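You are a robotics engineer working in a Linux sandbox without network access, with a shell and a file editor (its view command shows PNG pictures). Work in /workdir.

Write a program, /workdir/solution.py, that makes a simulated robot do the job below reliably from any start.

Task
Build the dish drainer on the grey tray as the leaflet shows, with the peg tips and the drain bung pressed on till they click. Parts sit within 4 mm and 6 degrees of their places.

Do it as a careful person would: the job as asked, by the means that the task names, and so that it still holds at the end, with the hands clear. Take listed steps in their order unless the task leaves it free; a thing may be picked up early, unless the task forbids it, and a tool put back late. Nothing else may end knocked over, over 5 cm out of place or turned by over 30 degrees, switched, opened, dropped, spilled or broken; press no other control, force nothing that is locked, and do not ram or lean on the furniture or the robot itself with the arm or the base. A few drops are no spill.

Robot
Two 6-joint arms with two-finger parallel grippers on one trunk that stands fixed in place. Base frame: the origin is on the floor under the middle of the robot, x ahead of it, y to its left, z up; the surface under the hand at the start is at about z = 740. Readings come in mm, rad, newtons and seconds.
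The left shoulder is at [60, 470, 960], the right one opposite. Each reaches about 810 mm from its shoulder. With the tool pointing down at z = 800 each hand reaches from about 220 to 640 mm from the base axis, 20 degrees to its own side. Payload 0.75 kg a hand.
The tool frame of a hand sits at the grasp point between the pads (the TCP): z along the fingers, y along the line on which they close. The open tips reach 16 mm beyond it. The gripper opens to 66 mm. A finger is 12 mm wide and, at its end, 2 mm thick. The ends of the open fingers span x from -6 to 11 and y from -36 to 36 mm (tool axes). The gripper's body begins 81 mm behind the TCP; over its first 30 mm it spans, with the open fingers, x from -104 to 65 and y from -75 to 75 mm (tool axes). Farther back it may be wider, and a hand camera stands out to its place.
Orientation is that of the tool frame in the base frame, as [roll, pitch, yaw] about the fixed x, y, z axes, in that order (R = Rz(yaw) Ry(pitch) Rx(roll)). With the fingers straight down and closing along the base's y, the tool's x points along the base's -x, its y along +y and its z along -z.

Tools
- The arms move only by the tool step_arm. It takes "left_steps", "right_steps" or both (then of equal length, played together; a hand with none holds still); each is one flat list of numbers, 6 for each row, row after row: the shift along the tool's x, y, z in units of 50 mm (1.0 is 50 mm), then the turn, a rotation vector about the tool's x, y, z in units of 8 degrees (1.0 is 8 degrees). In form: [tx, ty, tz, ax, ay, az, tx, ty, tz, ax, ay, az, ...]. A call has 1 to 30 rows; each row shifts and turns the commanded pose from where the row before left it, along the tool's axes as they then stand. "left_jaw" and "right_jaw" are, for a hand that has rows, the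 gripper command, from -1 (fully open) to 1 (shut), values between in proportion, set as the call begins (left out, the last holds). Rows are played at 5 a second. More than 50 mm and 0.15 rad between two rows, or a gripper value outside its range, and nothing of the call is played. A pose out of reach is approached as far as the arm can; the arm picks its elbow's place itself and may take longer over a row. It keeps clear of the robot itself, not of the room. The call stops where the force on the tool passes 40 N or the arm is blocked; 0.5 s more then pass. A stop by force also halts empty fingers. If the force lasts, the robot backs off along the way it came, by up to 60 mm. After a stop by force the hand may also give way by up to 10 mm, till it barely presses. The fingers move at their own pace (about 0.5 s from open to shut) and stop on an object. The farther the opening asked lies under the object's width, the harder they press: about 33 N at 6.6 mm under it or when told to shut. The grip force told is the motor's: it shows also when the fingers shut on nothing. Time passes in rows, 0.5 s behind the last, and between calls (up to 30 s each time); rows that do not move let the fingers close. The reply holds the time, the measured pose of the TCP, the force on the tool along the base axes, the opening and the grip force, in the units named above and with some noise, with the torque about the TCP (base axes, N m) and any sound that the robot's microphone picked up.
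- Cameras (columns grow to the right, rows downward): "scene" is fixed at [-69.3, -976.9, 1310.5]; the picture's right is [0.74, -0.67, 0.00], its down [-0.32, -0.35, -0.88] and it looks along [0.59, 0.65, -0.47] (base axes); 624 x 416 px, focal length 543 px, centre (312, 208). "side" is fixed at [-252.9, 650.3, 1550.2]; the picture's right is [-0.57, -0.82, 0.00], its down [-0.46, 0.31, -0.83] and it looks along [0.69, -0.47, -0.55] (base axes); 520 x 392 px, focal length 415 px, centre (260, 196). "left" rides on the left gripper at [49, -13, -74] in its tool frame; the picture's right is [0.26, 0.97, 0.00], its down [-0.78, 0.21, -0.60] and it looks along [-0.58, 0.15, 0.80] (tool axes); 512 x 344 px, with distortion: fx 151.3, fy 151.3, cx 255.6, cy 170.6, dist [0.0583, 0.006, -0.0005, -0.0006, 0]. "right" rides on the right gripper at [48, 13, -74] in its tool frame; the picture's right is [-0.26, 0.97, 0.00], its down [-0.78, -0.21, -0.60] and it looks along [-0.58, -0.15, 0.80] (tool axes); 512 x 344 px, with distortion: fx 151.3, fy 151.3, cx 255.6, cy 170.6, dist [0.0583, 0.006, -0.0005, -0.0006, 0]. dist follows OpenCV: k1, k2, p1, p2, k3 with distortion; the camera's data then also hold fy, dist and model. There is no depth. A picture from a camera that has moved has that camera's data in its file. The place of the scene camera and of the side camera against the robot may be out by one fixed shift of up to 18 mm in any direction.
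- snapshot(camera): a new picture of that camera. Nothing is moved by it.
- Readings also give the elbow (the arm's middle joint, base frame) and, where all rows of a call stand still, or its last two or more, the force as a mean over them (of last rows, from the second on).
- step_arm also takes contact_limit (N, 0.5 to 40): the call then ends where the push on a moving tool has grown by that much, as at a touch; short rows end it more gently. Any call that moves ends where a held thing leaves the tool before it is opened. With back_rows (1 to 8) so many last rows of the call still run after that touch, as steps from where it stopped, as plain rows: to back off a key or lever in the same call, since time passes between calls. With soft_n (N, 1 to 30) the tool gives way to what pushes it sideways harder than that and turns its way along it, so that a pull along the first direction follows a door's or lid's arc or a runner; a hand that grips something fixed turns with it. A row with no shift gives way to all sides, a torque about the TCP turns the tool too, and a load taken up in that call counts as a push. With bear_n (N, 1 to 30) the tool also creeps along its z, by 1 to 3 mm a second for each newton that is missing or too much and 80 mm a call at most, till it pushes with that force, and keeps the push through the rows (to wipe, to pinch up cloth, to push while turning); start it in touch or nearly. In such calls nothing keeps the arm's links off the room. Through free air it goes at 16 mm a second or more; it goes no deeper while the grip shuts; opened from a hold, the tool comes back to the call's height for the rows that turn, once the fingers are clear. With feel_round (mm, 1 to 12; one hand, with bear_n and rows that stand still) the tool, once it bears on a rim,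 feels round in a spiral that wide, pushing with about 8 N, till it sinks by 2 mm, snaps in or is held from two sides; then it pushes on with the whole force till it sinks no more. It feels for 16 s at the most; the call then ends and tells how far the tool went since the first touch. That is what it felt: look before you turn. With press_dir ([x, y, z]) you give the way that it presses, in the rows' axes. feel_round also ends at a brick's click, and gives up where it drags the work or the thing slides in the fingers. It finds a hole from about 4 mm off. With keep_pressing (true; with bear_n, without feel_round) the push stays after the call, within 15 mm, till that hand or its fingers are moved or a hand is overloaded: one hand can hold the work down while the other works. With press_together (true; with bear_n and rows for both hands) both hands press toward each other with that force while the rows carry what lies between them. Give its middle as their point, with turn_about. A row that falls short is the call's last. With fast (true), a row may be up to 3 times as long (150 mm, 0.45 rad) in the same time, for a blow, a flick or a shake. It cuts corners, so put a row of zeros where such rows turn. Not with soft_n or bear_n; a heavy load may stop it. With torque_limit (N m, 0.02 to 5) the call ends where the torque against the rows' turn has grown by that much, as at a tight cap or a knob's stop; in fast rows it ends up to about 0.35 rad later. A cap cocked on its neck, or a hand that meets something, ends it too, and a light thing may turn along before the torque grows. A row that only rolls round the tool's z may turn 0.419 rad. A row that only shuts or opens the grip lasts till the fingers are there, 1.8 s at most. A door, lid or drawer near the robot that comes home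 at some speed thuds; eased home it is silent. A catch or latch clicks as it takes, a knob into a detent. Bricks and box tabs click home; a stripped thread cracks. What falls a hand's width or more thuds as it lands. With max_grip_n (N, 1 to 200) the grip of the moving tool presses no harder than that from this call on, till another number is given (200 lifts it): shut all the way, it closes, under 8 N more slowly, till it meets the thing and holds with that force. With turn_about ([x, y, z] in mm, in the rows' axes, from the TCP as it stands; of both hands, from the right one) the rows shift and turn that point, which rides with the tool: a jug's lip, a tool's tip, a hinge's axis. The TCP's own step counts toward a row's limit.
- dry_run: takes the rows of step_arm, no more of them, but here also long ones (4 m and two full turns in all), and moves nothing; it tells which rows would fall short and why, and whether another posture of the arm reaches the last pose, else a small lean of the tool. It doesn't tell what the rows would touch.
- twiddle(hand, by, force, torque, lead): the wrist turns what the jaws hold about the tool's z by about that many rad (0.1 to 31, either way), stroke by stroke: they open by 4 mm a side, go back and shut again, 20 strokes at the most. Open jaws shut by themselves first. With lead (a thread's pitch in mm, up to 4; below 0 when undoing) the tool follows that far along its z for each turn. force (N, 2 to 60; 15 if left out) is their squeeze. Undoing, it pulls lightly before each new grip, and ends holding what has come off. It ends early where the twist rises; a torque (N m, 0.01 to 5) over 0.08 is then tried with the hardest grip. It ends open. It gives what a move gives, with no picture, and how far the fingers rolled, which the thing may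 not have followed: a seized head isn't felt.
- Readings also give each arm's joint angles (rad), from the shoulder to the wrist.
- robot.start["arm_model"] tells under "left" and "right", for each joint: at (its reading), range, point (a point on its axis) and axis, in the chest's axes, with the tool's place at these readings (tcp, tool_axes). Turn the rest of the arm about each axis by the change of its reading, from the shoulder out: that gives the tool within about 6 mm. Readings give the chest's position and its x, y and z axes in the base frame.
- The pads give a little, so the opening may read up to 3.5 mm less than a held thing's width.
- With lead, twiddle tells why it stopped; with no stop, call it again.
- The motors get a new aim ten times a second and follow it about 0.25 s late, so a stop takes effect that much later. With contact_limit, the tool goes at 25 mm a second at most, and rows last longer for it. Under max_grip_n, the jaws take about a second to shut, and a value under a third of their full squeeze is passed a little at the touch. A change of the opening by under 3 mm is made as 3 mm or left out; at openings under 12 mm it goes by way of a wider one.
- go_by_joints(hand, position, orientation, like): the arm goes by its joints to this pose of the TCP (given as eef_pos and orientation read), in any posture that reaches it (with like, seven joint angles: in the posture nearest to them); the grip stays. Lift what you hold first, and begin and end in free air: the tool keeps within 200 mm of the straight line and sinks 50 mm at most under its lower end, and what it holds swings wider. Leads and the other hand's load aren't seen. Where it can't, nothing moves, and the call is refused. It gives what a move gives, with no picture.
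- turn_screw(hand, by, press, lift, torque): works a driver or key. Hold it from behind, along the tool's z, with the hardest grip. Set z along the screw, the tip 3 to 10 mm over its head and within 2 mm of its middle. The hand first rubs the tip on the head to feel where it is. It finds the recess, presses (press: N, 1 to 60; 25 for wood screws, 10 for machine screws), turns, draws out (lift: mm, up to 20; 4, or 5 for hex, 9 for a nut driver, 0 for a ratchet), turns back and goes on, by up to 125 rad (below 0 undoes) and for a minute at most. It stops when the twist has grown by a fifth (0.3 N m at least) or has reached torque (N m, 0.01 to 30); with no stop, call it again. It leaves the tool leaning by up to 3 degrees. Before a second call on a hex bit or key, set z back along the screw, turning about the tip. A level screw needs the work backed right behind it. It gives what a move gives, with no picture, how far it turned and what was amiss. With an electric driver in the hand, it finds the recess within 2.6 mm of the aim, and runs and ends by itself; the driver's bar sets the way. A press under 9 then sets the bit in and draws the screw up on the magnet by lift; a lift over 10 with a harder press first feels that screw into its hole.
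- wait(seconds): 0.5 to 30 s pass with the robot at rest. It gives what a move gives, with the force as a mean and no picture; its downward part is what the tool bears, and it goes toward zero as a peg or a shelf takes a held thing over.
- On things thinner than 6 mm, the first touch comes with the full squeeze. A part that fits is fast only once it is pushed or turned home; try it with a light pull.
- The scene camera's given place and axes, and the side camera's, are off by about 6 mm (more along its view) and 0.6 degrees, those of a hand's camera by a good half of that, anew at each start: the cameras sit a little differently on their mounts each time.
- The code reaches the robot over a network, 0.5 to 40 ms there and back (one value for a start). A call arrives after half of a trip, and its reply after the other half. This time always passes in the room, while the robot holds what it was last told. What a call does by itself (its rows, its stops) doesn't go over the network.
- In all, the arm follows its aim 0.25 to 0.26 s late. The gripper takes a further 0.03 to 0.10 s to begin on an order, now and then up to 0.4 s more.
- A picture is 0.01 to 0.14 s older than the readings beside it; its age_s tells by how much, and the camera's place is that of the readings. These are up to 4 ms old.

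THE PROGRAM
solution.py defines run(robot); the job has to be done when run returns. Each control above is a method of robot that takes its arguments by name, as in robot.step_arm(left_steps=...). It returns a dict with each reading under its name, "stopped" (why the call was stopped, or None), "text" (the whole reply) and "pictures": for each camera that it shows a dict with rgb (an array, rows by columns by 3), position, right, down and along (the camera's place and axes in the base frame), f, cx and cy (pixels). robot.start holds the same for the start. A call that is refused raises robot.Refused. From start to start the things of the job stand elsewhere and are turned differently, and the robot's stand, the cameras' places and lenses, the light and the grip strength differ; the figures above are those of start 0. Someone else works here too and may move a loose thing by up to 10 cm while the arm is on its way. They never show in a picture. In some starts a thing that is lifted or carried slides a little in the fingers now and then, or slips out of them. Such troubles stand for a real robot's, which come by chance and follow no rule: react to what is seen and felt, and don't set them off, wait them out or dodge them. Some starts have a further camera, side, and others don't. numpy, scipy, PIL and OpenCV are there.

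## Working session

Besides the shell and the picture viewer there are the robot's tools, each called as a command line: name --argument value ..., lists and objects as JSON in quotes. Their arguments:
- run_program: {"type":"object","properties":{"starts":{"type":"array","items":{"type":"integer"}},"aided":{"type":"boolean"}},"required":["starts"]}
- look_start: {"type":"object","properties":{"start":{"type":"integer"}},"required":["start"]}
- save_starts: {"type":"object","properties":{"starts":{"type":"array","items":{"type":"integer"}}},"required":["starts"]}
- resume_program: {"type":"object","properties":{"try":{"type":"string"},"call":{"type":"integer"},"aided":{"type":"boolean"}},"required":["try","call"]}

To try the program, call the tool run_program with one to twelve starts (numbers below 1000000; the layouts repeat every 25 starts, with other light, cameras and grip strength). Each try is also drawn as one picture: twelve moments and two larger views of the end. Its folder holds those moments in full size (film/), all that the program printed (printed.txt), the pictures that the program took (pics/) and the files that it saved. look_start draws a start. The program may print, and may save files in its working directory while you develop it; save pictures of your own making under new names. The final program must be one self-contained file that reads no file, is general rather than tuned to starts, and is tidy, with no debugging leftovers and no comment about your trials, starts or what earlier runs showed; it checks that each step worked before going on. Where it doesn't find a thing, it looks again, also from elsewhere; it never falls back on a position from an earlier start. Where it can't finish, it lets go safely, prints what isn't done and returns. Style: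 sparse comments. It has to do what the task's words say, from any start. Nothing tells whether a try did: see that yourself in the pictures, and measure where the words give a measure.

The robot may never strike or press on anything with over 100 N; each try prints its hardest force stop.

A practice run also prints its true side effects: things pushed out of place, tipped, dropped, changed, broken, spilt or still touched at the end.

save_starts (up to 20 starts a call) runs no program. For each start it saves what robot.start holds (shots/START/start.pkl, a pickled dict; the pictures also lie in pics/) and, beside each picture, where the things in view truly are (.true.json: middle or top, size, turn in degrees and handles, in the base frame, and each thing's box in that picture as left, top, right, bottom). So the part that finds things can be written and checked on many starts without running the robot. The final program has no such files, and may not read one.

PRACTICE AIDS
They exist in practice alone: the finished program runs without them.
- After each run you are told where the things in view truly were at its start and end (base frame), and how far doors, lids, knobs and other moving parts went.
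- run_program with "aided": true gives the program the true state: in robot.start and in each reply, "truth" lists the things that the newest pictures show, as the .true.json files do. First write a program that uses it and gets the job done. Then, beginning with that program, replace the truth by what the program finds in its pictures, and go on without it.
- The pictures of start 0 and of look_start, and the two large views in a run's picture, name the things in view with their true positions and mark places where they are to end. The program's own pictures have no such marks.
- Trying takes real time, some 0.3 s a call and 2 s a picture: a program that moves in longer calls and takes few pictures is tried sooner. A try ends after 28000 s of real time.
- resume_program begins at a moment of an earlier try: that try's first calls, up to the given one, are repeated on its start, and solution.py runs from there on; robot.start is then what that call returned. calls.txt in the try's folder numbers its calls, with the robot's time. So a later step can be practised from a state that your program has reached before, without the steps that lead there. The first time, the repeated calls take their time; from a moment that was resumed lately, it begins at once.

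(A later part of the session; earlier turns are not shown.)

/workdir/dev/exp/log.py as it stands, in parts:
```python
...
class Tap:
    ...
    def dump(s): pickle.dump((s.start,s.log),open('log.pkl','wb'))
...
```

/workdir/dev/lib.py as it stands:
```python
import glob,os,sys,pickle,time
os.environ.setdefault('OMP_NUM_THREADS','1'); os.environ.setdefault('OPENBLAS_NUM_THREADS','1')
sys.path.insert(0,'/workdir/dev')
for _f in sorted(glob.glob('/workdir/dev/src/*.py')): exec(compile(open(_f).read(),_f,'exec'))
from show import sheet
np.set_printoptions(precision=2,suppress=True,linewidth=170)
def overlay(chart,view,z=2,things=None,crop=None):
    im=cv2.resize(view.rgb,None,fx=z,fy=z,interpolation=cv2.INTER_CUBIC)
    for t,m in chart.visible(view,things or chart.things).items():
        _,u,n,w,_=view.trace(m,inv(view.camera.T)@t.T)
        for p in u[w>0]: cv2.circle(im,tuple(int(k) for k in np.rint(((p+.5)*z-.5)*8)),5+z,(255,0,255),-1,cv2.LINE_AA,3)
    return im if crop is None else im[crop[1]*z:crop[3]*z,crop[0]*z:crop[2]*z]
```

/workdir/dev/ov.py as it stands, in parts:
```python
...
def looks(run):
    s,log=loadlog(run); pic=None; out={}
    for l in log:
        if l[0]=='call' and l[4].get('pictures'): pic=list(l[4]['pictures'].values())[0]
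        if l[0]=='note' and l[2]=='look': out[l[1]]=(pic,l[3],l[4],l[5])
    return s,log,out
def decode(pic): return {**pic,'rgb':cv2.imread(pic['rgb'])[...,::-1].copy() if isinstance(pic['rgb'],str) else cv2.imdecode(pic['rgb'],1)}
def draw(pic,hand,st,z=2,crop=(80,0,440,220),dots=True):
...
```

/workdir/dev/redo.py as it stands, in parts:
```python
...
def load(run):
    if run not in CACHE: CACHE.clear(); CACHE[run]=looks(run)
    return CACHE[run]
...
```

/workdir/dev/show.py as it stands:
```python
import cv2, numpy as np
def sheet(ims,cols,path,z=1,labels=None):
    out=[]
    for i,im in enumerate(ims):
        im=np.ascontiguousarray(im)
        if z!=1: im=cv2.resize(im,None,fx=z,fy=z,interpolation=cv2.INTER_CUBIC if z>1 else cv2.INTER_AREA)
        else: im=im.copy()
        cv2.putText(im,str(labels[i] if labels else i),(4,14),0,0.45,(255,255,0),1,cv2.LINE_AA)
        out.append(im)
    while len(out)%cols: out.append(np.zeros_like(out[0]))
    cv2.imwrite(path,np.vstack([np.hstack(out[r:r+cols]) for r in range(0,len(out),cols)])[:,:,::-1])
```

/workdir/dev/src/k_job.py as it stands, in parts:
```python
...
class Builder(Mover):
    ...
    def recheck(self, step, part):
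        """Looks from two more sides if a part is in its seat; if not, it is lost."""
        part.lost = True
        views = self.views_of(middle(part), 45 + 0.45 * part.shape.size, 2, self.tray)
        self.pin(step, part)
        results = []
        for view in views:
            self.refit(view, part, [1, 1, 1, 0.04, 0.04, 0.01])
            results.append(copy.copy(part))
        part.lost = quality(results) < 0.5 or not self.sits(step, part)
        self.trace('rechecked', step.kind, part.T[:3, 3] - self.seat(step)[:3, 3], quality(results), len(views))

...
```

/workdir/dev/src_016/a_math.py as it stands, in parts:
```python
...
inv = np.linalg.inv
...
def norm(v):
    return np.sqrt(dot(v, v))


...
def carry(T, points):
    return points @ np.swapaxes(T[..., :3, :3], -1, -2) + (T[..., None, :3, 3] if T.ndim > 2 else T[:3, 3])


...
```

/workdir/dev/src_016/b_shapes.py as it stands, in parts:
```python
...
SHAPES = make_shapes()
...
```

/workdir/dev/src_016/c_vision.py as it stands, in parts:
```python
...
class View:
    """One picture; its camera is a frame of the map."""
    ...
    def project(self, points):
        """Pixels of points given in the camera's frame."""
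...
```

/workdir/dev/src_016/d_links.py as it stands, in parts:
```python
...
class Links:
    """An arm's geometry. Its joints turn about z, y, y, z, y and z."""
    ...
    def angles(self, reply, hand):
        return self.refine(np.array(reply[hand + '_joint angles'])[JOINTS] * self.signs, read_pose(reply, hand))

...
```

```bash
cd /workdir; cat dev/redo.py; cat > dev/h27.py <<'EOF'
# hoop: error of in-hand estimate at each look vs. truth from insertion
import sys; sys.path.insert(0,'/workdir/dev')
from lib import *
FEET=np.array([(48,0,0.),(-48,0,0)])
out=[]
for run in sys.argv[1:]:
    if not os.path.exists(run+'/log.pkl'): continue
    s,log=pickle.load(open(run+'/log.pkl','rb')); cur=None; LK={h:Links(s,h) for h in('left','right')}; seq={'left':[],'right':[]}; grips={}; how={}
    for l in log:
        if l[0]=='call' and 'left_width' in l[4]: rep=l[4]
        if l[0]!='note': continue
        if l[2]=='look':
            st=l[4]
            for h in seq:
                A=st['arms'][h]
                if A['held'] is None or st['things'][A['held']][0]!='hoop': seq[h]=[]
                elif l[3]==h or A['held'] in l[5]: seq[h].append((l[1],l[3],inv(A['T'])@st['things'][A['held']][1],st['things'][A['held']][2],len(tries) if cur else 0))
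        if l[2]=='plan':
            cur=l[3]=='hoop' and 'passing' not in l[4]; arm=l[4]['arm']; tries=[]; truth=None
            if not seq[arm]: grips[arm]=l[4]['grip']; how[arm]='pick'
            if 'passing' in l[4]: t=l[4]['passing']['taker']; grips[t]=l[4]['passing']['grip']; how[t]='pass'
        if l[2]=='near' and cur: tries.append([])
        if l[2]=='down' and cur and tries and l[4][2]<14 and truth is None:
            A=st['arms'][arm]; tool=LK[arm].tool(LK[arm].angles(rep,arm)+A['bias']); T=tool@inv(A['T'])@st['things'][A['held']][1]
            holes=np.vstack([carry(t[1],np.array([(x,0,22.) for x in range(-85,86,34)])) for t in st['things'] if t[0]=='hoop rail'])
            feet=carry(T,FEET); H=np.array([np.r_[holes[np.argmin(norm(holes[:,:2]-p[:2]))][:2],p[2]] for p in feet])
            truth=(tool,T,H,list(seq[arm]),A['camera'])
        if l[2] in('released','setback') and cur:
            if truth and l[2]=='released':
                tool,T,H,S,cam=truth; cam=(inv(T)@cam)[:3,3]; f=np.array([np.sign(cam[0]),np.sign(cam[1]),1])
                E=lambda L: ((carry(tool@L,FEET)-H)@T[:3,:3]*f)
                out.append(dict(name=f"{run[5:8]}_{run.split('start')[1]}",n=l[1],arm=arm,how=how[arm],tries=len(tries),cam=np.abs(cam),ideal=E(inv(grips[arm]['T'])),looks=[(n,h,E(L),m,k) for n,h,L,m,k in S],tool=tool,T=T,H=H,grip=grips[arm]))
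            cur=None
pickle.dump(out,open('/workdir/dev/hoopfits.pkl','wb'))
f=lambda e:f"{e[:,0].mean():4.1f},{e[:,1].mean():4.1f},{(e[0,1]-e[1,1])/2:4.1f}"
for o in out:
    if o['name'][:3]=='016': print(o['name'],o['n'],o['how'],o['tries'],o['cam'].round(),'I',f(o['ideal']),'|',*[f(e)+('' if h==o['arm'] else 'w')+' |' for n,h,e,m,k in o['looks'] if k==0 or (k==1 and 0)][:5])
EOF
python dev/h27.py runs/01[3456]_start* | sed 's/  */ /g' | cut -c1-150
```

```text
"""world_at(run,n): the map as logged at the last look before call n (poses only); views_at: frozen views."""
from ov import *
CACHE={}
def load(run):
    if run not in CACHE: CACHE.clear(); CACHE[run]=looks(run)
    return CACHE[run]
def world_at(run,n):
    s,log,L=load(run)
    class R:
        start=s
        def snapshot(self,camera): return s
    w=Builder(R()); st=L[max(k for k in L if k<=n)][2]
    for a in w.arms:
        d=st['arms'][a.hand]; a.errors=np.r_[d['bias'],np.zeros(6)]
        a.read([l[4] for l in log if l[0]=='call' and l[1]<=n and 'left_width' in l[4]][-1]); a.camera.local=inv(d['T'])@d['camera']
    for (k,T,m,sh),lost in list(zip(st['things'],st['lost']))[4:]:
        if k in('bench','mat'): t=w.mat=Thing(w,'mat',None,T,[0]*6)
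        else: t=Thing(w,k,w.mat,inv(w.mat.T)@T,[1,1,1,.01,.01,.01]); t.lost=lost
    if not w.parts('holder'): Thing(w,'holder',w.mat,pose(),[0]*6)
    w.holder,w.tray=w.parts('holder')[0],w.parts('tray')[0]
    for a in w.arms:
        d=st['arms'][a.hand]
        if d['held'] is not None: t=a.held=w.things[d['held']]; t.attach(a,inv(d['T'])@t.T,[1,1,1,.01,.01,.01])
    w.missing=set(); w.log=log
    return w
def views_at(run,ns,w,freeze=False):
    L=load(run)[2]; out=[]
    for n in ns:
        pic,hand,st,_=L[n]; v=View(decode(pic),Fixture(w.mat,st['arms'][hand]['camera'])); v.size=np.array([512,344]); i=0 if hand=='left' else 2
        v.fingers=[SimpleNamespace(kind=k,T=T,margin=1.5,shape=SHAPES[k]) for k,T,_,_ in st['things'][i:i+2]]; out.append(w.freeze(v) if freeze else v)
    return out
def crop(w,v,t,r=40,size=200,dots=True):
    u=np.clip(v.project(carry(inv(v.camera.T),middle(t))).astype(int),r,v.size-r-1)
    return cv2.resize(overlay(w,v,3,[t] if dots else [w.mat],(u[0]-r,u[1]-r,u[0]+r,u[1]+r)),(size,size),interpolation=cv2.INTER_AREA)
016_151 200 pass 1 [83. 20. 81.] I -2.9, 1.0, 0.1 | 0.8, 0.3,-0.3 | -1.2,-0.5,-0.1 | -1.1,-0.6,-0.1 | -1.3,-0.7,-0.1 |
016_151 254 pass 1 [103. 20. 83.] I -0.7,-0.7, 0.5 | -1.5,-0.8, 0.1 | -1.4,-0.7, 0.1 | -1.0,-0.5, 0.1 | -1.0,-0.5, 0.1 |
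016_151 300 pass 1 [102. 19. 81.] I -2.1,-4.2,-0.3 | -3.4,-5.1,-0.8 | -3.7,-4.9,-0.8 | -1.1,-1.1,-0.1 | -0.7,-0.9,-0.2 |
016_151 356 pass 1 [104. 20. 81.] I 0.5, 0.3, 0.4 | -0.6,-0.3, 0.1 | -0.6,-0.2, 0.1 | -0.2, 0.0, 0.1 | -0.1, 0.1, 0.1 |
016_151 525 pass 5 [ 62. 31. 129.] I 1.7,-7.8, 0.4 | -1.2,-8.2, 0.5 | -0.7,-8.1, 0.4 | -0.6,-8.0, 0.4 | -0.6,-7.8, 0.4 | -0.1,-2.2,-0.1 |
016_153 250 pick 1 [ 52. 33. 166.] I 1.3,-1.3, 0.3 | 0.3,-0.5, 0.0 | 0.3,-0.4,-0.0 | 0.2,-0.4,-0.1 | 0.1,-0.4,-0.1 |
016_153 280 pick 1 [ 52. 35. 165.] I 1.9,-1.8, 0.5 | 0.7, 0.1, 0.2 | 0.6, 0.0, 0.2 | 0.5, 0.0, 0.2 | 0.5, 0.1, 0.2 |
016_153 335 pass 1 [102. 33. 142.] I 1.1, 1.3,-0.3 | 0.6, 0.9,-0.1 | 1.2, 1.8,-0.0 | 0.2, 1.2, 0.2 | -0.0, 1.1, 0.3 |
016_154 189 pick 1 [ 50. 39. 158.] I -1.2,-1.6,-0.5 | 0.2,-1.0,-0.1 | 0.2,-1.1,-0.1 | 0.4,-1.1,-0.2 | 0.5,-1.0,-0.2 |
016_154 241 pass 1 [ 79. 9. 104.] I 1.9,-1.4, 0.5 | 1.6, 0.1, 0.1 | 1.2,-0.0, 0.2 | 1.3, 0.1, 0.2 | 1.1, 0.1, 0.2 |
016_154 290 pass 1 [ 49. 39. 158.] I -0.0,-0.3,-0.6 | -7.3,-6.5, 2.5 | 1.0,-1.5, 0.3 | 0.9,-0.7,-0.1 | 0.9,-0.6,-0.1 |
016_154 339 pass 1 [ 51. 38. 156.] I -3.4, 0.6,-0.3 | 0.3, 0.2, 0.7 | -0.2,-0.1, 0.4 | -0.3,-0.0, 0.3 | -0.3, 0.0, 0.3 |
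016_154 388 pass 1 [ 49. 39. 158.] I -1.5, 0.5,-0.2 | 0.6, 0.7,-0.0 | 0.6, 0.5,-0.1 | 0.7, 0.5,-0.2 | 0.6, 0.5,-0.2 |
016_154 474 pass 3 [ 69. 26. 108.] I -0.9, 0.4,-1.2 | -0.3,-3.0,-0.2 | 1.1,-1.0,-1.4 | -0.3,-2.3,-0.6 | -0.5,-2.3,-0.6 |
016_156 206 pass 1 [101. 30. 138.] I -3.2,-1.6,-0.1 | -2.6,-1.5,-0.2 | -0.5, 0.9, 0.1 | -0.0, 1.1,-0.1 | 0.0, 1.1,-0.1 |
016_156 261 pass 1 [104. 30. 140.] I 0.1, 0.1,-0.2 | -0.5, 1.3, 0.1 | -0.4, 1.3,-0.0 | -0.2, 1.3,-0.1 | -0.2, 1.3,-0.1 |
016_156 315 pass 1 [104. 30. 141.] I -0.3,-2.1, 0.0 | -1.3,-1.8,-0.5 | -1.1,-0.4, 0.1 | -1.0,-0.4, 0.0 | -1.1,-0.4, 0.0 |
016_156 365 pass 1 [100. 30. 140.] I -3.0,-1.2, 0.3 | -0.2, 0.9, 0.4 | -0.1, 0.9, 0.2 | 0.2, 0.8, 0.1 | 0.1, 0.8, 0.1 |
016_156 417 pass 1 [101. 30. 142.] I -1.7,-0.9,-0.1 | -1.4,-0.5,-0.6 | -0.8, 0.9, 0.2 | -0.2, 1.0, 0.0 | -0.3, 1.0, 0.1 |
016_156 489 pass 3 [114. 11. 110.] I -1.4,-2.0, 1.1 | 0.8,-1.0, 0.9 | 0.2,-1.0, 0.7 | 0.2,-0.9, 0.7 | 0.2,-0.9, 0.7 |
016_158 201 pick 1 [ 35. 42. 176.] I -0.7, 0.8,-0.8 | -0.2,-0.1, 0.3 | -0.2,-0.3, 0.3 | -0.3, 0.9,-0.1 | -0.4, 0.7,-0.2 |
016_158 257 pass 1 [ 49. 30. 158.] I 0.4,-0.7, 0.1 | 1.6,-0.2, 0.2 | 1.5,-0.1, 0.1 | 1.6, 0.1,-0.1 | 1.5, 0.1,-0.1 |
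016_158 306 pass 1 [ 48. 31. 158.] I -1.8,-1.0, 0.5 | 0.1, 0.4, 0.0 | 0.2, 0.4,-0.0 | 0.2, 0.4,-0.0 | 0.2, 0.4, 0.0 |
016_158 361 pass 1 [ 48. 30. 157.] I -2.1,-1.6, 0.6 | 0.3, 0.3, 0.1 | 0.5, 0.1, 0.2 | 0.5, 0.2, 0.2 | 0.5, 0.2, 0.2 |
016_158 415 pass 1 [ 45. 35. 163.] I 3.4, 0.2,-1.7 | 5.4, 1.5,-2.1 | 0.3,-0.5, 0.1 | 0.2,-0.4, 0.1 | 0.2,-0.4, 0.1 |
016_160 368 pick 1 [ 47. 35. 159.] I 0.7,-2.1, 0.1 | 0.4,-1.3, 0.3 | 0.4,-1.1, 0.2 | 0.4,-1.1, 0.2 | 0.4,-1.1, 0.1 |
016_160 398 pick 1 [ 49. 33. 159.] I 0.3, 0.0, 0.2 | -0.2,-0.1, 0.2 | -0.2,-0.0, 0.1 | -0.1, 0.1, 0.1 | -0.1, 0.1, 0.1 |
016_160 436 pick 1 [ 65. 32. 157.] I -0.1,-1.1,-0.3 | 0.6,-0.8,-0.3 | 0.7,-0.8,-0.3 | 0.7,-0.8,-0.3 | 0.7,-0.8,-0.3 |
016_160 497 pass 2 [ 31. 40. 168.] I 1.7,-1.5, 0.2 | 1.6,-0.9,-0.3 | 1.7,-1.1,-0.4 | 1.8,-1.1,-0.4 | 1.8,-1.1,-0.4 |
016_160 546 pass 1 [ 49. 31. 157.] I -0.3,-1.6, 0.1 | 0.7,-1.8,-0.3 | 0.7,-1.8,-0.4 | 0.7,-1.8,-0.4 | 0.8,-1.7,-0.4 |
016_160 594 pass 1 [ 50. 31. 157.] I -1.0,-2.1, 0.9 | -0.0,-1.0, 0.0 | 0.2,-1.0, 0.0 | 0.2,-0.9,-0.0 | 0.2,-0.9,-0.0 |
016_163 389 pass 1 [85. 14. 85.] I -3.6,-2.4, 0.3 | -1.3,-0.9, 0.4 | -1.0,-0.9, 0.1 | -0.8,-0.7, 0.0 | -0.9,-0.7, 0.0 |
016_163 437 pass 1 [103. 14. 85.] I -4.7,-2.2,-0.5 | -5.4,-3.1,-0.8 | -3.5,-0.2, 0.2 | -0.6, 0.2, 0.1 | -0.6, 0.2, 0.1 |
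016_163 489 pass 1 [88. 16. 82.] I -1.6,-1.3, 0.3 | -1.4,-1.7, 0.4 | -1.3,-1.8, 0.4 | -1.1,-1.7, 0.2 | -1.1,-1.7, 0.1 |
016_163 603 pass 7 [86. 12. 82.] I -3.2,-7.9,-0.2 | -0.6,-7.9,-0.2 | -0.5,-8.3,-0.8 | -0.5,-8.1,-0.7 | -0.5,-7.6,-0.6 |
016_163 715 pass 8 [104. 20. 121.] I -0.4,-6.5,-1.1 | -0.1,-7.9,-1.1 | -2.1,-8.5,-0.6 | -2.1,-8.7,-0.8 | -2.2,-8.6,-0.7 |
016_163 812 pass 4 [109. 27. 88.] I 1.3,-14.3,-1.4 | 1.9,-13.7,-1.5 | -4.7,-14.8,-1.4 | -4.4,-14.9,-1.4 | -3.3,-14.9,-1.0 |
016_167 182 pick 1 [ 49. 36. 160.] I 2.2,-1.5, 0.3 | 0.9,-0.5, 0.0 | 0.9,-0.5,-0.0 | 0.9,-0.4,-0.2 | 0.8,-0.5,-0.2 |
016_167 218 pick 1 [ 49. 35. 161.] I 1.5, 0.7, 0.2 | 0.4,-0.0,-0.0 | 0.4,-0.0,-0.1 | 0.3, 0.1,-0.2 | 0.3, 0.1,-0.2 |
016_167 270 pass 1 [ 29. 45. 173.] I 1.1,-0.3, 0.6 | 0.3,-0.4, 0.2 | 0.3,-0.5, 0.2 | 0.3,-0.5, 0.1 | 0.3,-0.5, 0.2 |
016_167 322 pass 1 [ 30. 45. 172.] I 1.3,-0.9, 0.3 | 0.6, 0.1,-0.1 | 0.5, 0.2,-0.1 | 0.3, 0.1,-0.1 | 0.3, 0.1,-0.1 |
016_167 380 pass 1 [ 52. 37. 159.] I -1.1,-3.0, 1.1 | -0.3,-0.9, 0.1 | -0.2,-0.4,-0.1 | -0.3,-0.3,-0.1 | -0.3,-0.2,-0.1 |
016_167 431 pass 1 [ 50. 37. 160.] I 0.7,-2.0, 1.0 | -0.0,-1.0, 0.6 | 0.4,-0.6, 0.2 | 0.3,-0.6, 0.2 | 0.3,-0.6, 0.2 |
016_168 210 pick 1 [ 42. 40. 164.] I 6.1,-0.6,-2.1 | 5.1,-0.0,-2.4 | 0.6,-0.7,-0.1 | 0.6,-0.6,-0.2 | 0.6,-0.6,-0.2 |
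016_168 242 pick 1 [ 46. 36. 161.] I 1.0,-1.5, 0.2 | 0.5,-1.1,-0.0 | 0.5,-1.0, 0.0 | 0.5,-0.9,-0.1 | 0.5,-0.8,-0.1 |
016_168 276 pick 1 [ 65. 37. 160.] I 1.2,-2.7, 0.7 | 0.7,-2.5, 0.4 | 0.6,-1.8, 0.5 | 0.8,-1.6, 0.1 | 0.8,-1.6, 0.1 |
016_168 337 pass 2 [ 35. 20. 152.] I -1.1,-1.8, 1.6 | -1.9,-2.0, 1.4 | -0.6,-1.0, 0.1 | -0.3,-1.2, 0.2 | -0.2,-1.1, 0.2 |
016_168 386 pass 1 [ 47. 33. 158.] I 0.7,-2.7, 0.6 | 0.6,-1.1,-0.0 | 0.6,-1.1, 0.0 | 0.6,-1.0,-0.0 | 0.6,-0.9,-0.1 |
016_168 723 pass 1 [ 24. 39. 172.] I -1.0, 0.3,-1.1 | 1.8, 0.8,-0.4 | 2.3,-0.3,-0.6 | -0.3, 0.0,-0.1 | -0.3, 0.0,-0.1 |
016_171 217 pass 1 [104. 31. 143.] I -1.0, 2.0,-0.2 | 1.3, 1.0,-0.5 | 0.7, 0.6,-0.1 | 0.7, 0.4,-0.0 | 0.3, 0.3, 0.0 |
016_171 265 pass 1 [106. 31. 144.] I 0.7,-0.5,-0.1 | 1.1, 0.1,-0.2 | -1.0,-0.9, 0.2 | 0.4,-0.2, 0.1 | 0.3,-0.4, 0.1 |
016_171 332 pass 3 [103. 32. 146.] I 1.9, 0.7,-0.7 | 1.4, 0.1,-0.7 | 0.3,-0.6, 0.1 | -0.5,-0.9, 0.2 | -0.9,-1.1, 0.3 |
016_171 388 pass 1 [103. 32. 146.] I 2.2, 2.0,-0.7 | 3.2, 1.8,-0.3 | 1.0, 0.9,-0.1 | 0.0, 0.3, 0.0 | -0.6, 0.1, 0.1 |
016_171 442 pass 1 [106. 32. 144.] I 2.2, 1.3, 0.1 | 0.5, 1.1, 0.2 | 0.3, 1.1, 0.4 | 0.5, 1.1, 0.5 | 0.6, 1.2, 0.5 |
016_171 492 pass 1 [106. 31. 145.] I 2.3, 1.8, 0.1 | 0.4, 1.3, 0.3 | 0.3, 1.1, 0.3 | 0.3, 1.1, 0.4 | 0.4, 1.0, 0.4 |
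016_173 321 pass 4 [77. 12. 97.] I -6.3,-9.6, 1.4 | -7.1,-2.3, 0.1 | -6.3,-1.7, 0.3 | -6.3,-1.8, 0.3 | -6.3,-1.8, 0.3 | -6.3,-1.9, 0.3 |
016_173 394 pass 3 [ 29. 20. 159.] I -2.5, 1.3, 0.7 | -1.9, 1.4, 0.8 | -1.9, 1.5, 0.9 | -1.9, 1.6, 0.8 | -1.8, 1.6, 0.9 |
016_173 448 pass 1 [ 49. 33. 163.] I -1.9,-0.4, 0.5 | -0.2,-0.4, 0.6 | 0.1,-0.0, 0.3 | 0.1, 0.0, 0.2 | 0.1,-0.0, 0.2 |
016_173 497 pass 1 [ 50. 34. 161.] I -3.0,-0.5, 1.1 | 0.1,-0.5, 0.6 | 0.3,-0.5, 0.3 | 0.3,-0.3, 0.2 | 0.3,-0.3, 0.2 |
016_173 547 pass 1 [ 50. 33. 163.] I -0.1, 1.2, 0.2 | 0.5, 0.7, 0.6 | 0.5, 0.0, 0.2 | 0.7, 0.2, 0.1 | 0.6, 0.2, 0.2 |
016_173 595 pass 1 [ 50. 33. 161.] I -2.0, 0.3, 0.7 | 0.8, 0.4, 0.4 | 1.0,-0.0, 0.0 | 1.1,-0.1,-0.0 | 1.0,-0.2, 0.0 |
016_174 225 pick 1 [ 51. 32. 161.] I 1.5,-1.6, 0.3 | 0.9,-1.4,-0.2 | 0.9,-1.5,-0.2 | 0.8,-1.5,-0.1 | 0.8,-1.4,-0.1 |
016_174 255 pick 1 [ 50. 33. 164.] I 0.3,-0.4, 0.9 | 0.8,-0.5, 0.4 | 0.7,-0.3, 0.3 | 0.6,-0.2, 0.3 | 0.6,-0.2, 0.3 |
016_174 306 pass 1 [ 99. 32. 138.] I -1.0,-2.5,-0.5 | 0.1,-1.6,-0.2 | 0.7,-0.6, 0.2 | 0.6,-0.9, 0.0 | 0.3,-1.1, 0.0 |
016_174 358 pass 1 [101. 30. 140.] I 2.4, 0.9,-0.2 | 1.4, 0.8, 0.3 | 1.3, 0.7, 0.3 | 1.2, 0.6, 0.2 | 1.3, 0.5, 0.2 |
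016_174 411 pass 1 [ 99. 31. 138.] I 1.3,-0.5,-0.6 | 2.2, 1.2,-0.4 | 2.2, 2.1,-0.1 | 1.8, 1.6,-0.1 | -0.0, 0.8, 0.2 |
016_174 596 pass 5 [ 84. 43. 152.] I 24.6,-15.2,-7.2 | 24.0,-12.7,-6.5 | 22.5,-13.3,-6.2 | 21.6,-13.6,-5.9 | 21.7,-13.7,-5.8 | 12.7,-6.3,-3.7 |
```

```bash
cd /workdir; cat > dev/h28.py <<'EOF'
# compact feeler trace: run a b
import sys; sys.path.insert(0,'/workdir/dev')
from lib import *
r=sys.argv[1].replace('_','_start'); a,b=map(int,sys.argv[2:4])
s,log=pickle.load(open(f'/workdir/runs/{r}/log.pkl','rb')); L0=None; line=''
for l in log:
    if l[0]!='note' or not a<=l[1]<=b: continue
    if l[2]=='plan': print(line); line=''; print(l[1],'plan',l[3],round(l[4]['cost'],1),l[4]['arm'],'pass' if 'passing' in l[4] else 'stop' if 'stop' in l[4] else ''); arm=l[4]['arm']; L0=None
    if l[2]=='look':
        st=l[4]
        for h,A in st['arms'].items():
            if A['held'] is not None and (l[3]==h or A['held'] in l[5]):
                k,T,m,sh=st['things'][A['held']]; L=inv(A['T'])@T
                if L0 is None: L0=L
                D_=inv(L0)@L; line+=f" [{l[1]}{'w'*(l[3]!=h)} {D_[0,3]:.1f},{D_[1,3]:.1f},{D_[2,3]:.1f} m{m:.2f}]"
    if l[2]=='near': line+=f" a{l[3][0]:.1f},{l[3][1]:.1f}:"
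    if l[2]=='down': line+=f" {l[4][2]:.1f}"+('' if norm(l[4][:2])<3.3 else f'({l[4][0]:.0f},{l[4][1]:.0f})')
    if l[2]=='push': line+=f" p{l[4][2]:.1f}"
    if l[2]=='side': line+=f" side{l[3]:.0f}"
    if l[2]=='seated': line+=f" S q{l[5]:.2f}>{l[6]:.2f} t{norm(l[8]):.0f}"
    if l[2] in('setback','released','rechecked'): print(line,l[1],l[2],l[3]); line=''
print(line)
EOF
python dev/h28.py 016_163 490 830; python dev/h28.py 016_174 440 600;  python dev/h28.py 016_158 415 520
```

```text
 493 rechecked hoop

493 plan hoop 10.1 left pass
 [505 0.0,0.0,0.0 m0.60] [508 4.4,1.6,3.8 m0.48] [511w -1.4,0.9,1.2 m0.57] [513w -1.2,0.8,1.4 m0.55] [522 -111.0,-32.1,41.8 m0.52]
523 plan hoop 5.3 right 
 [525 -0.0,0.0,-0.0 m0.48] [527 0.1,0.2,-0.0 m0.48] [530 0.0,0.7,-0.1 m0.51] a0.0,0.0: 24.1(3,1) [536 0.2,1.9,0.0 m0.51] a0.0,0.0: 24.0 side3 [549 -0.0,3.6,0.3 m0.52] [550w 1.4,4.8,0.6 m0.50] [553 -0.2,4.6,0.2 m0.53] [554w 1.0,4.6,0.2 m0.57] a-0.2,-1.6: 24.1 [560 0.6,5.0,0.4 m0.49] [561w 1.7,5.7,-0.4 m0.56] a0.2,1.6: 23.4(4,4) [571 0.2,6.4,0.6 m0.52] [572w 1.1,6.8,0.2 m0.52] a1.3,-1.0: 23.6(5,0) [584 0.2,8.4,0.7 m0.53] [585w 0.8,8.3,0.7 m0.53] a-1.3,1.0: 23.2 [591 -1.7,9.9,1.0 m0.51] [592w -0.5,10.7,-0.2 m0.54] a-1.5,-0.6: 18.6 16.4 12.6 7.6 1.3 [600 -2.1,11.7,1.0 m0.52] S q0.97>0.94 t1 603 released hoop

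603 plan hoop 13.3 left pass
 [615 0.0,0.0,-0.0 m0.62] [618 5.1,1.5,2.7 m0.58] [621w 0.4,0.5,1.0 m0.56] [623w 0.2,0.5,0.9 m0.52] [625w 0.0,0.5,0.6 m0.53] [633 -23.8,-74.9,39.0 m0.53]
634 plan hoop 8.7 right 
 [637 0.0,0.0,0.0 m0.53] [639 0.0,0.1,-0.2 m0.56] [642 0.2,0.1,-0.2 m0.56] a0.0,0.0: 22.5 [648 1.6,-1.3,-0.1 m0.56] a0.0,0.0: 22.9 side12 [660 1.9,-2.4,0.0 m0.56] [661w 1.1,-4.2,0.5 m0.47] [664 -0.5,-3.2,-0.0 m0.53] [665w -0.9,-4.0,0.6 m0.44] a-0.3,1.6: 23.5(2,3) [671 0.8,-3.6,0.1 m0.55] [672w -1.4,-5.3,0.4 m0.49] a0.3,-1.6: 23.1 [680 1.6,-4.9,0.1 m0.57] [681w -0.9,-7.0,0.7 m0.47] a-1.5,0.5: 23.4 [687 -0.4,-7.5,1.0 m0.49] [688w -0.9,-7.6,1.0 m0.39] a1.5,-0.5: 23.8 [694 1.1,-8.2,1.1 m0.52] [695w -2.1,-9.2,1.1 m0.46] a1.2,1.1: 23.7(3,3) [701 -1.2,-10.0,1.5 m0.48] [702w -1.1,-10.0,1.5 m0.41] a-1.2,-1.1: 18.5 15.0 11.9 6.4 1.6 [712 0.2,-10.9,1.6 m0.50] S q0.73>0.88 t1 715 released hoop

715 plan hoop 13.6 left pass
 [727 -0.0,0.0,0.0 m0.59] [731 3.2,1.7,1.8 m0.48] [734w 0.7,0.9,1.2 m0.58] [736w 0.6,0.7,1.0 m0.57] [738w -0.4,0.6,0.9 m0.57] [745 -79.9,-31.1,30.6 m0.51]
746 plan hoop 8.8 right 
 [748 -0.0,-0.0,0.0 m0.55] [750 -0.3,-0.1,-0.0 m0.48] [753 -1.5,-0.1,-0.7 m0.50] a0.0,0.0: 24.7(6,1) [765 -1.5,-0.1,-0.7 m0.25] a0.0,0.0: 20.7 19.1 17.0(3,2) 15.2(8,3) 12.8(15,4) side4 [783 -1.5,-0.1,-0.7 m0.21] [784w -5.9,-0.6,0.1 m0.39] [787 -5.9,-0.6,0.1 m0.17] [788w -12.0,-1.5,-0.3 m0.41] a-0.2,-1.6: 19.5 16.0 12.3 8.1 -1.0 [796 -12.0,-1.5,-0.4 m0.20] S q0.75>0.36 t1 [800 -12.0,-1.5,-0.4 m0.22] [801w -11.2,-1.5,-0.4 m0.34] a0.2,1.6: 19.6 16.6 13.1 7.5 -1.0 [809 -11.2,-1.5,-0.4 m0.20] S q0.61>0.35 t0 812 released hoop
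 818 rechecked hoop
 828 setback no hoop can be brought there

 [440 0.0,0.0,0.0 m0.52]
441 plan hoop 4.3 right 
 [444 0.0,-0.0,0.0 m0.49] [446 1.0,-0.2,-0.3 m0.61] [449 1.0,-0.2,-0.5 m0.59] a0.0,0.0: 22.9 [461 7.6,1.1,1.7 m0.60] a0.0,0.0: 23.0 side7 [469 11.3,2.0,3.0 m0.62] [470w 7.5,0.5,-0.4 m0.43] [473 11.3,2.3,1.8 m0.63] [474w 6.4,1.7,-0.1 m0.51] a-1.5,0.5: 22.0 [480 10.7,3.5,2.1 m0.64] [481w 5.1,2.6,0.3 m0.55] a1.5,-0.5: 22.4 [493 10.0,4.1,2.2 m0.62] [494w 6.1,3.4,-0.8 m0.50] a-1.2,-1.1: 20.3 20.1 [501 8.4,4.7,1.4 m0.60] [502w 3.6,4.4,0.0 m0.54] a1.2,1.1: 22.5 [514 8.2,5.4,1.2 m0.62] [515w 3.8,5.2,0.2 m0.50] a-0.3,1.6: 22.5 [521 10.8,7.0,2.6 m0.64] [522w 4.0,6.6,0.3 m0.47] a0.3,-1.6: 22.3 531 setback the hoop did not go in

535 plan hoop 16.9 right 
 [538 0.0,0.0,0.0 m0.61] [541 -0.5,0.2,0.2 m0.58] a0.0,0.0: 22.8 [553 4.1,1.6,1.5 m0.62] a0.0,0.0: 22.8 side14 [564 6.7,2.0,2.1 m0.59] [567 6.5,2.3,2.3 m0.55] a-2.7,-0.4: 22.5 [579 9.3,3.4,3.1 m0.61] a2.7,0.4: 22.7(4,0) [585 10.8,5.4,4.5 m0.62] a-1.0,-2.5: 19.5 15.3 11.8 6.8 1.4 [593 11.9,5.5,4.7 m0.59] S q1.10>1.04 t1 596 released hoop

596 plan peg 0.3 right 

 415 released hoop

415 plan hoop 13.6 left pass
 [427 0.0,0.0,0.0 m0.62] [430 0.1,0.2,-0.1 m0.61] [433w 0.9,-0.4,0.7 m0.59] [435w 1.0,-0.4,0.7 m0.61] [437w 0.9,-0.4,0.7 m0.60] [444 27.4,85.8,73.0 m0.20]
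446 plan hoop 7.9 right 
 [448 0.0,-0.0,0.0 m0.25] [450 0.0,0.0,0.0 m0.15] [453 -0.0,-0.0,0.0 m0.14] a0.0,0.0: 19.2 18.0 17.7 [462 -0.0,0.0,-0.0 m0.11] a0.0,0.0: 18.3 17.1 16.4 side4 [472 -0.0,-0.0,0.0 m0.25] [473w -19.1,-1.2,18.5 m0.41] [476 -19.1,-1.2,18.5 m0.14] [477w -12.3,-7.8,9.1 m0.48] a-0.1,-1.6: 18.8 16.0 13.2 9.0 2.2 [485 -12.3,-7.7,9.1 m0.10] S q0.86>0.18 t0 [489 -12.3,-7.7,9.2 m0.11] [490w -27.9,-3.0,29.8 m0.47] a0.1,1.6: 17.8 16.7 14.3(-2,3) 9.8(-2,4) 6.0(-0,6) [500 -27.9,-3.0,29.8 m0.10] S q0.83>0.18 t1 [504 -27.9,-3.0,29.8 m0.10] [505w -36.2,7.3,53.1 m0.48] 505 setback the hoop is held badly

509 plan hoop 67.7 right 
 [514 -0.0,-0.0,0.0 m0.16] [516 0.0,-0.0,-0.0 m0.22] 516 setback the hoop is held badly

520 plan hoop 68.5 right 
```

```bash
cd /workdir/dev; cat z10.py; cat ov2.py; python z10.py 016_174:449 016_174:461 016_174:469 016_174:470 016_174:521 016_174:522
```

```text
# z10.py RUN:n ... : own camera's last look before call n; both feet zoomed
import sys; sys.path.insert(0,'/workdir/dev')
from ov import *
rows=[]
for a in sys.argv[1:]:
    r,n=a.split(':'); n=int(n); s,log,L=looks(glob.glob('runs/'+r.replace('_','_start'))[0])
    n=max(j for j in L if j<=n and L[j][2]['arms'][L[j][1]]['held'] is not None); pic,hand,st,_=L[n]
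    t=st['things'][st['arms'][hand]['held']]; v=View(decode(pic),SimpleNamespace(T=st['arms'][hand]['camera']))
    im=[draw(pic,hand,st,1,(0,0,512,270),0)]
    cv2.putText(im[0],f'{a} @{n}',(4,14),0,.5,(255,255,0),1)
    for f in sorted([(-48,0,2),(48,0,2)],key=lambda f:norm(carry(inv(v.camera.T)@t[1],np.array(f,float)))):
        c=np.clip(v.project(carry(inv(v.camera.T)@t[1],np.array(f,float))),15,(497,329)).astype(int)
        for d in (1,0): im.append(draw(pic,hand,st,9,(c[0]-15,c[1]-15,c[0]+15,c[1]+15),d))
    rows.append(np.hstack(im))
cv2.imwrite('dev/v/a.png',np.vstack(rows)[...,::-1])
import sys; sys.path.insert(0,'/workdir/dev')
from ov import *
ims=[];lab=[]
for a in sys.argv[1:]:
    r,n=a.split(':'); s,log,L=looks(glob.glob('runs/'+r.replace('_','_start'))[0]); d=not n.endswith('r'); n=max(k for k in L if k<=int(n.rstrip('r')))
    ims.append(draw(*L[n][:3],z=2,crop=(0,0,512,230) if os.environ.get("F") else (70,0,440,210),dots=d)); lab.append(a)
sheet(ims,2,'dev/v/a.png',labels=lab)Traceback (most recent call last):
  File "/workdir/dev/z10.py", line 6, in <module>
    r,n=a.split(':'); n=int(n); s,log,L=looks(glob.glob('runs/'+r.replace('_','_start'))[0])
                                              ~~~~~~~~~~~~~~~~~~~~~~~~~~~~~~~~~~~~~~~~~~^^^
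IndexError: list index out of range
```

```bash
cd /workdir; python dev/z10.py 016_174:449 016_174:461 016_174:469 016_174:521
```

```text
(no output)
```

View /workdir/dev/v/a.png

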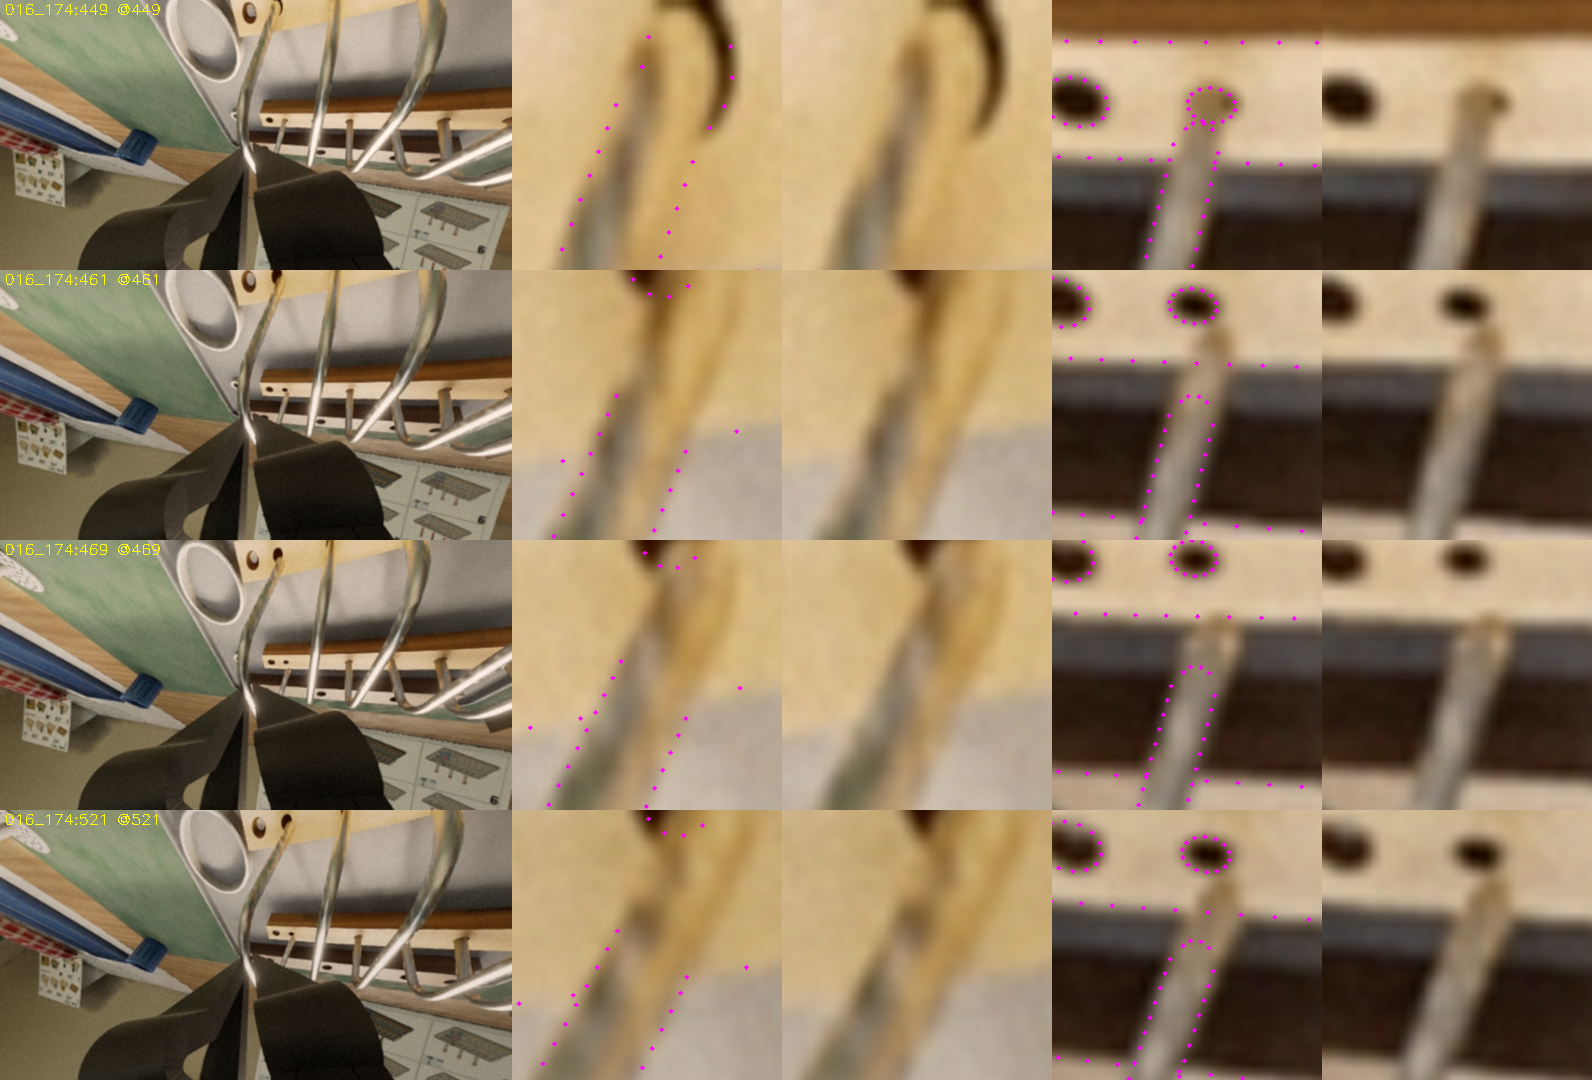

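```bash
cd /workdir; cat dev/ov.py | head -30; cat > dev/z11.py <<'EOF'
# z11.py RUN:n ... : zoom on the held thing (any camera), with and without dots
import sys; sys.path.insert(0,'/workdir/dev')
from ov import *
ims=[]
for a in sys.argv[1:]:
    r,n=a.split(':'); n=int(n); s,log,L=looks(glob.glob('/workdir/runs/'+r.replace('_','_start'))[0])
    n=max(j for j in L if j<=n); pic,hand,st,_=L[n]
    t=[st['things'][A['held']] for A in st['arms'].values() if A['held'] is not None][0]; v=View(decode(pic),SimpleNamespace(T=st['arms'][hand]['camera']))
    P=v.project(carry(inv(v.camera.T)@t[1],SHAPES[t[0]].marks[:,:3])).clip(0,(511,343)); c=(P.min(0)+P.max(0))/2; R=int(min(np.ptp(P,axis=0).max()/2+12,171))
    c=np.clip(c,R,(511-R,343-R)).astype(int); z=max(2,int(400/R/2+.99))
    im=cv2.resize(draw(pic,hand,st,z,(c[0]-R,c[1]-R,c[0]+R,c[1]+R),1),(400,400),interpolation=cv2.INTER_AREA)
    cv2.putText(im,f'{a} @{n} {hand}',(4,14),0,.5,(255,255,0),1); ims.append(im)
while len(ims)%4 and len(ims)>4: ims.append(0*ims[0])
cv2.imwrite('/workdir/dev/v/a.png',np.vstack([np.hstack(ims[i:i+4]) for i in range(0,len(ims),4)])[...,::-1])
EOF
python dev/z11.py 016_174:470 016_174:494 016_174:522 016_174:593 016_163:550 016_163:592 016_163:661 016_163:702
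```

```text
import sys; sys.path.insert(0,'/workdir/dev')
from lib import *
def loadlog(run):
    s,log=pickle.load(open(run+'/log.pkl','rb')); F=[f for f in sorted(glob.glob(run+'/pics/*.png'),key=lambda f:int(os.path.basename(f).split('_')[0])) if '/000_' not in f]
    for l in log:
        for p in (l[4].get('pictures') or {}).values() if l[0]=='call' else ():
            if isinstance(p['rgb'],int): p['rgb']=F[p['rgb']]
    return s,log
def looks(run):
    s,log=loadlog(run); pic=None; out={}
    for l in log:
        if l[0]=='call' and l[4].get('pictures'): pic=list(l[4]['pictures'].values())[0]
        if l[0]=='note' and l[2]=='look': out[l[1]]=(pic,l[3],l[4],l[5])
    return s,log,out
def decode(pic): return {**pic,'rgb':cv2.imread(pic['rgb'])[...,::-1].copy() if isinstance(pic['rgb'],str) else cv2.imdecode(pic['rgb'],1)}
def draw(pic,hand,st,z=2,crop=(80,0,440,220),dots=True):
    c=Chart(); v=View(decode(pic),SimpleNamespace(T=st['arms'][hand]['camera']))
    for k,T,m,sh in st['things']:
        t=Thing(c,k,None,T,[1]*6); t.margin=1.5 if 'finger' in k else -.3
    im=cv2.resize(v.rgb,None,fx=z,fy=z,interpolation=cv2.INTER_CUBIC)
    if dots:
      for t,m in c.visible(v,c.things).items():
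        _,u,n,w,_=v.trace(m,inv(v.camera.T)@t.T)
        for p in u[w>0]: cv2.circle(im,tuple(int(k) for k in np.rint(((p+.5)*z-.5)*8)),4+z,(255,0,255),-1,cv2.LINE_AA,3)
    return im[crop[1]*z:crop[3]*z,crop[0]*z:crop[2]*z]
if __name__=='__main__':
    s,log,L=looks(sys.argv[1]); ns=[max(k for k in L if k<=int(a.rstrip('r'))) for a in sys.argv[2:]]
    sheet([draw(*L[n][:3],dots=not a.endswith('r')) for n,a in zip(ns,sys.argv[2:])],2 if len(ns)<7 else 3,'dev/v/a.png',labels=ns)
```

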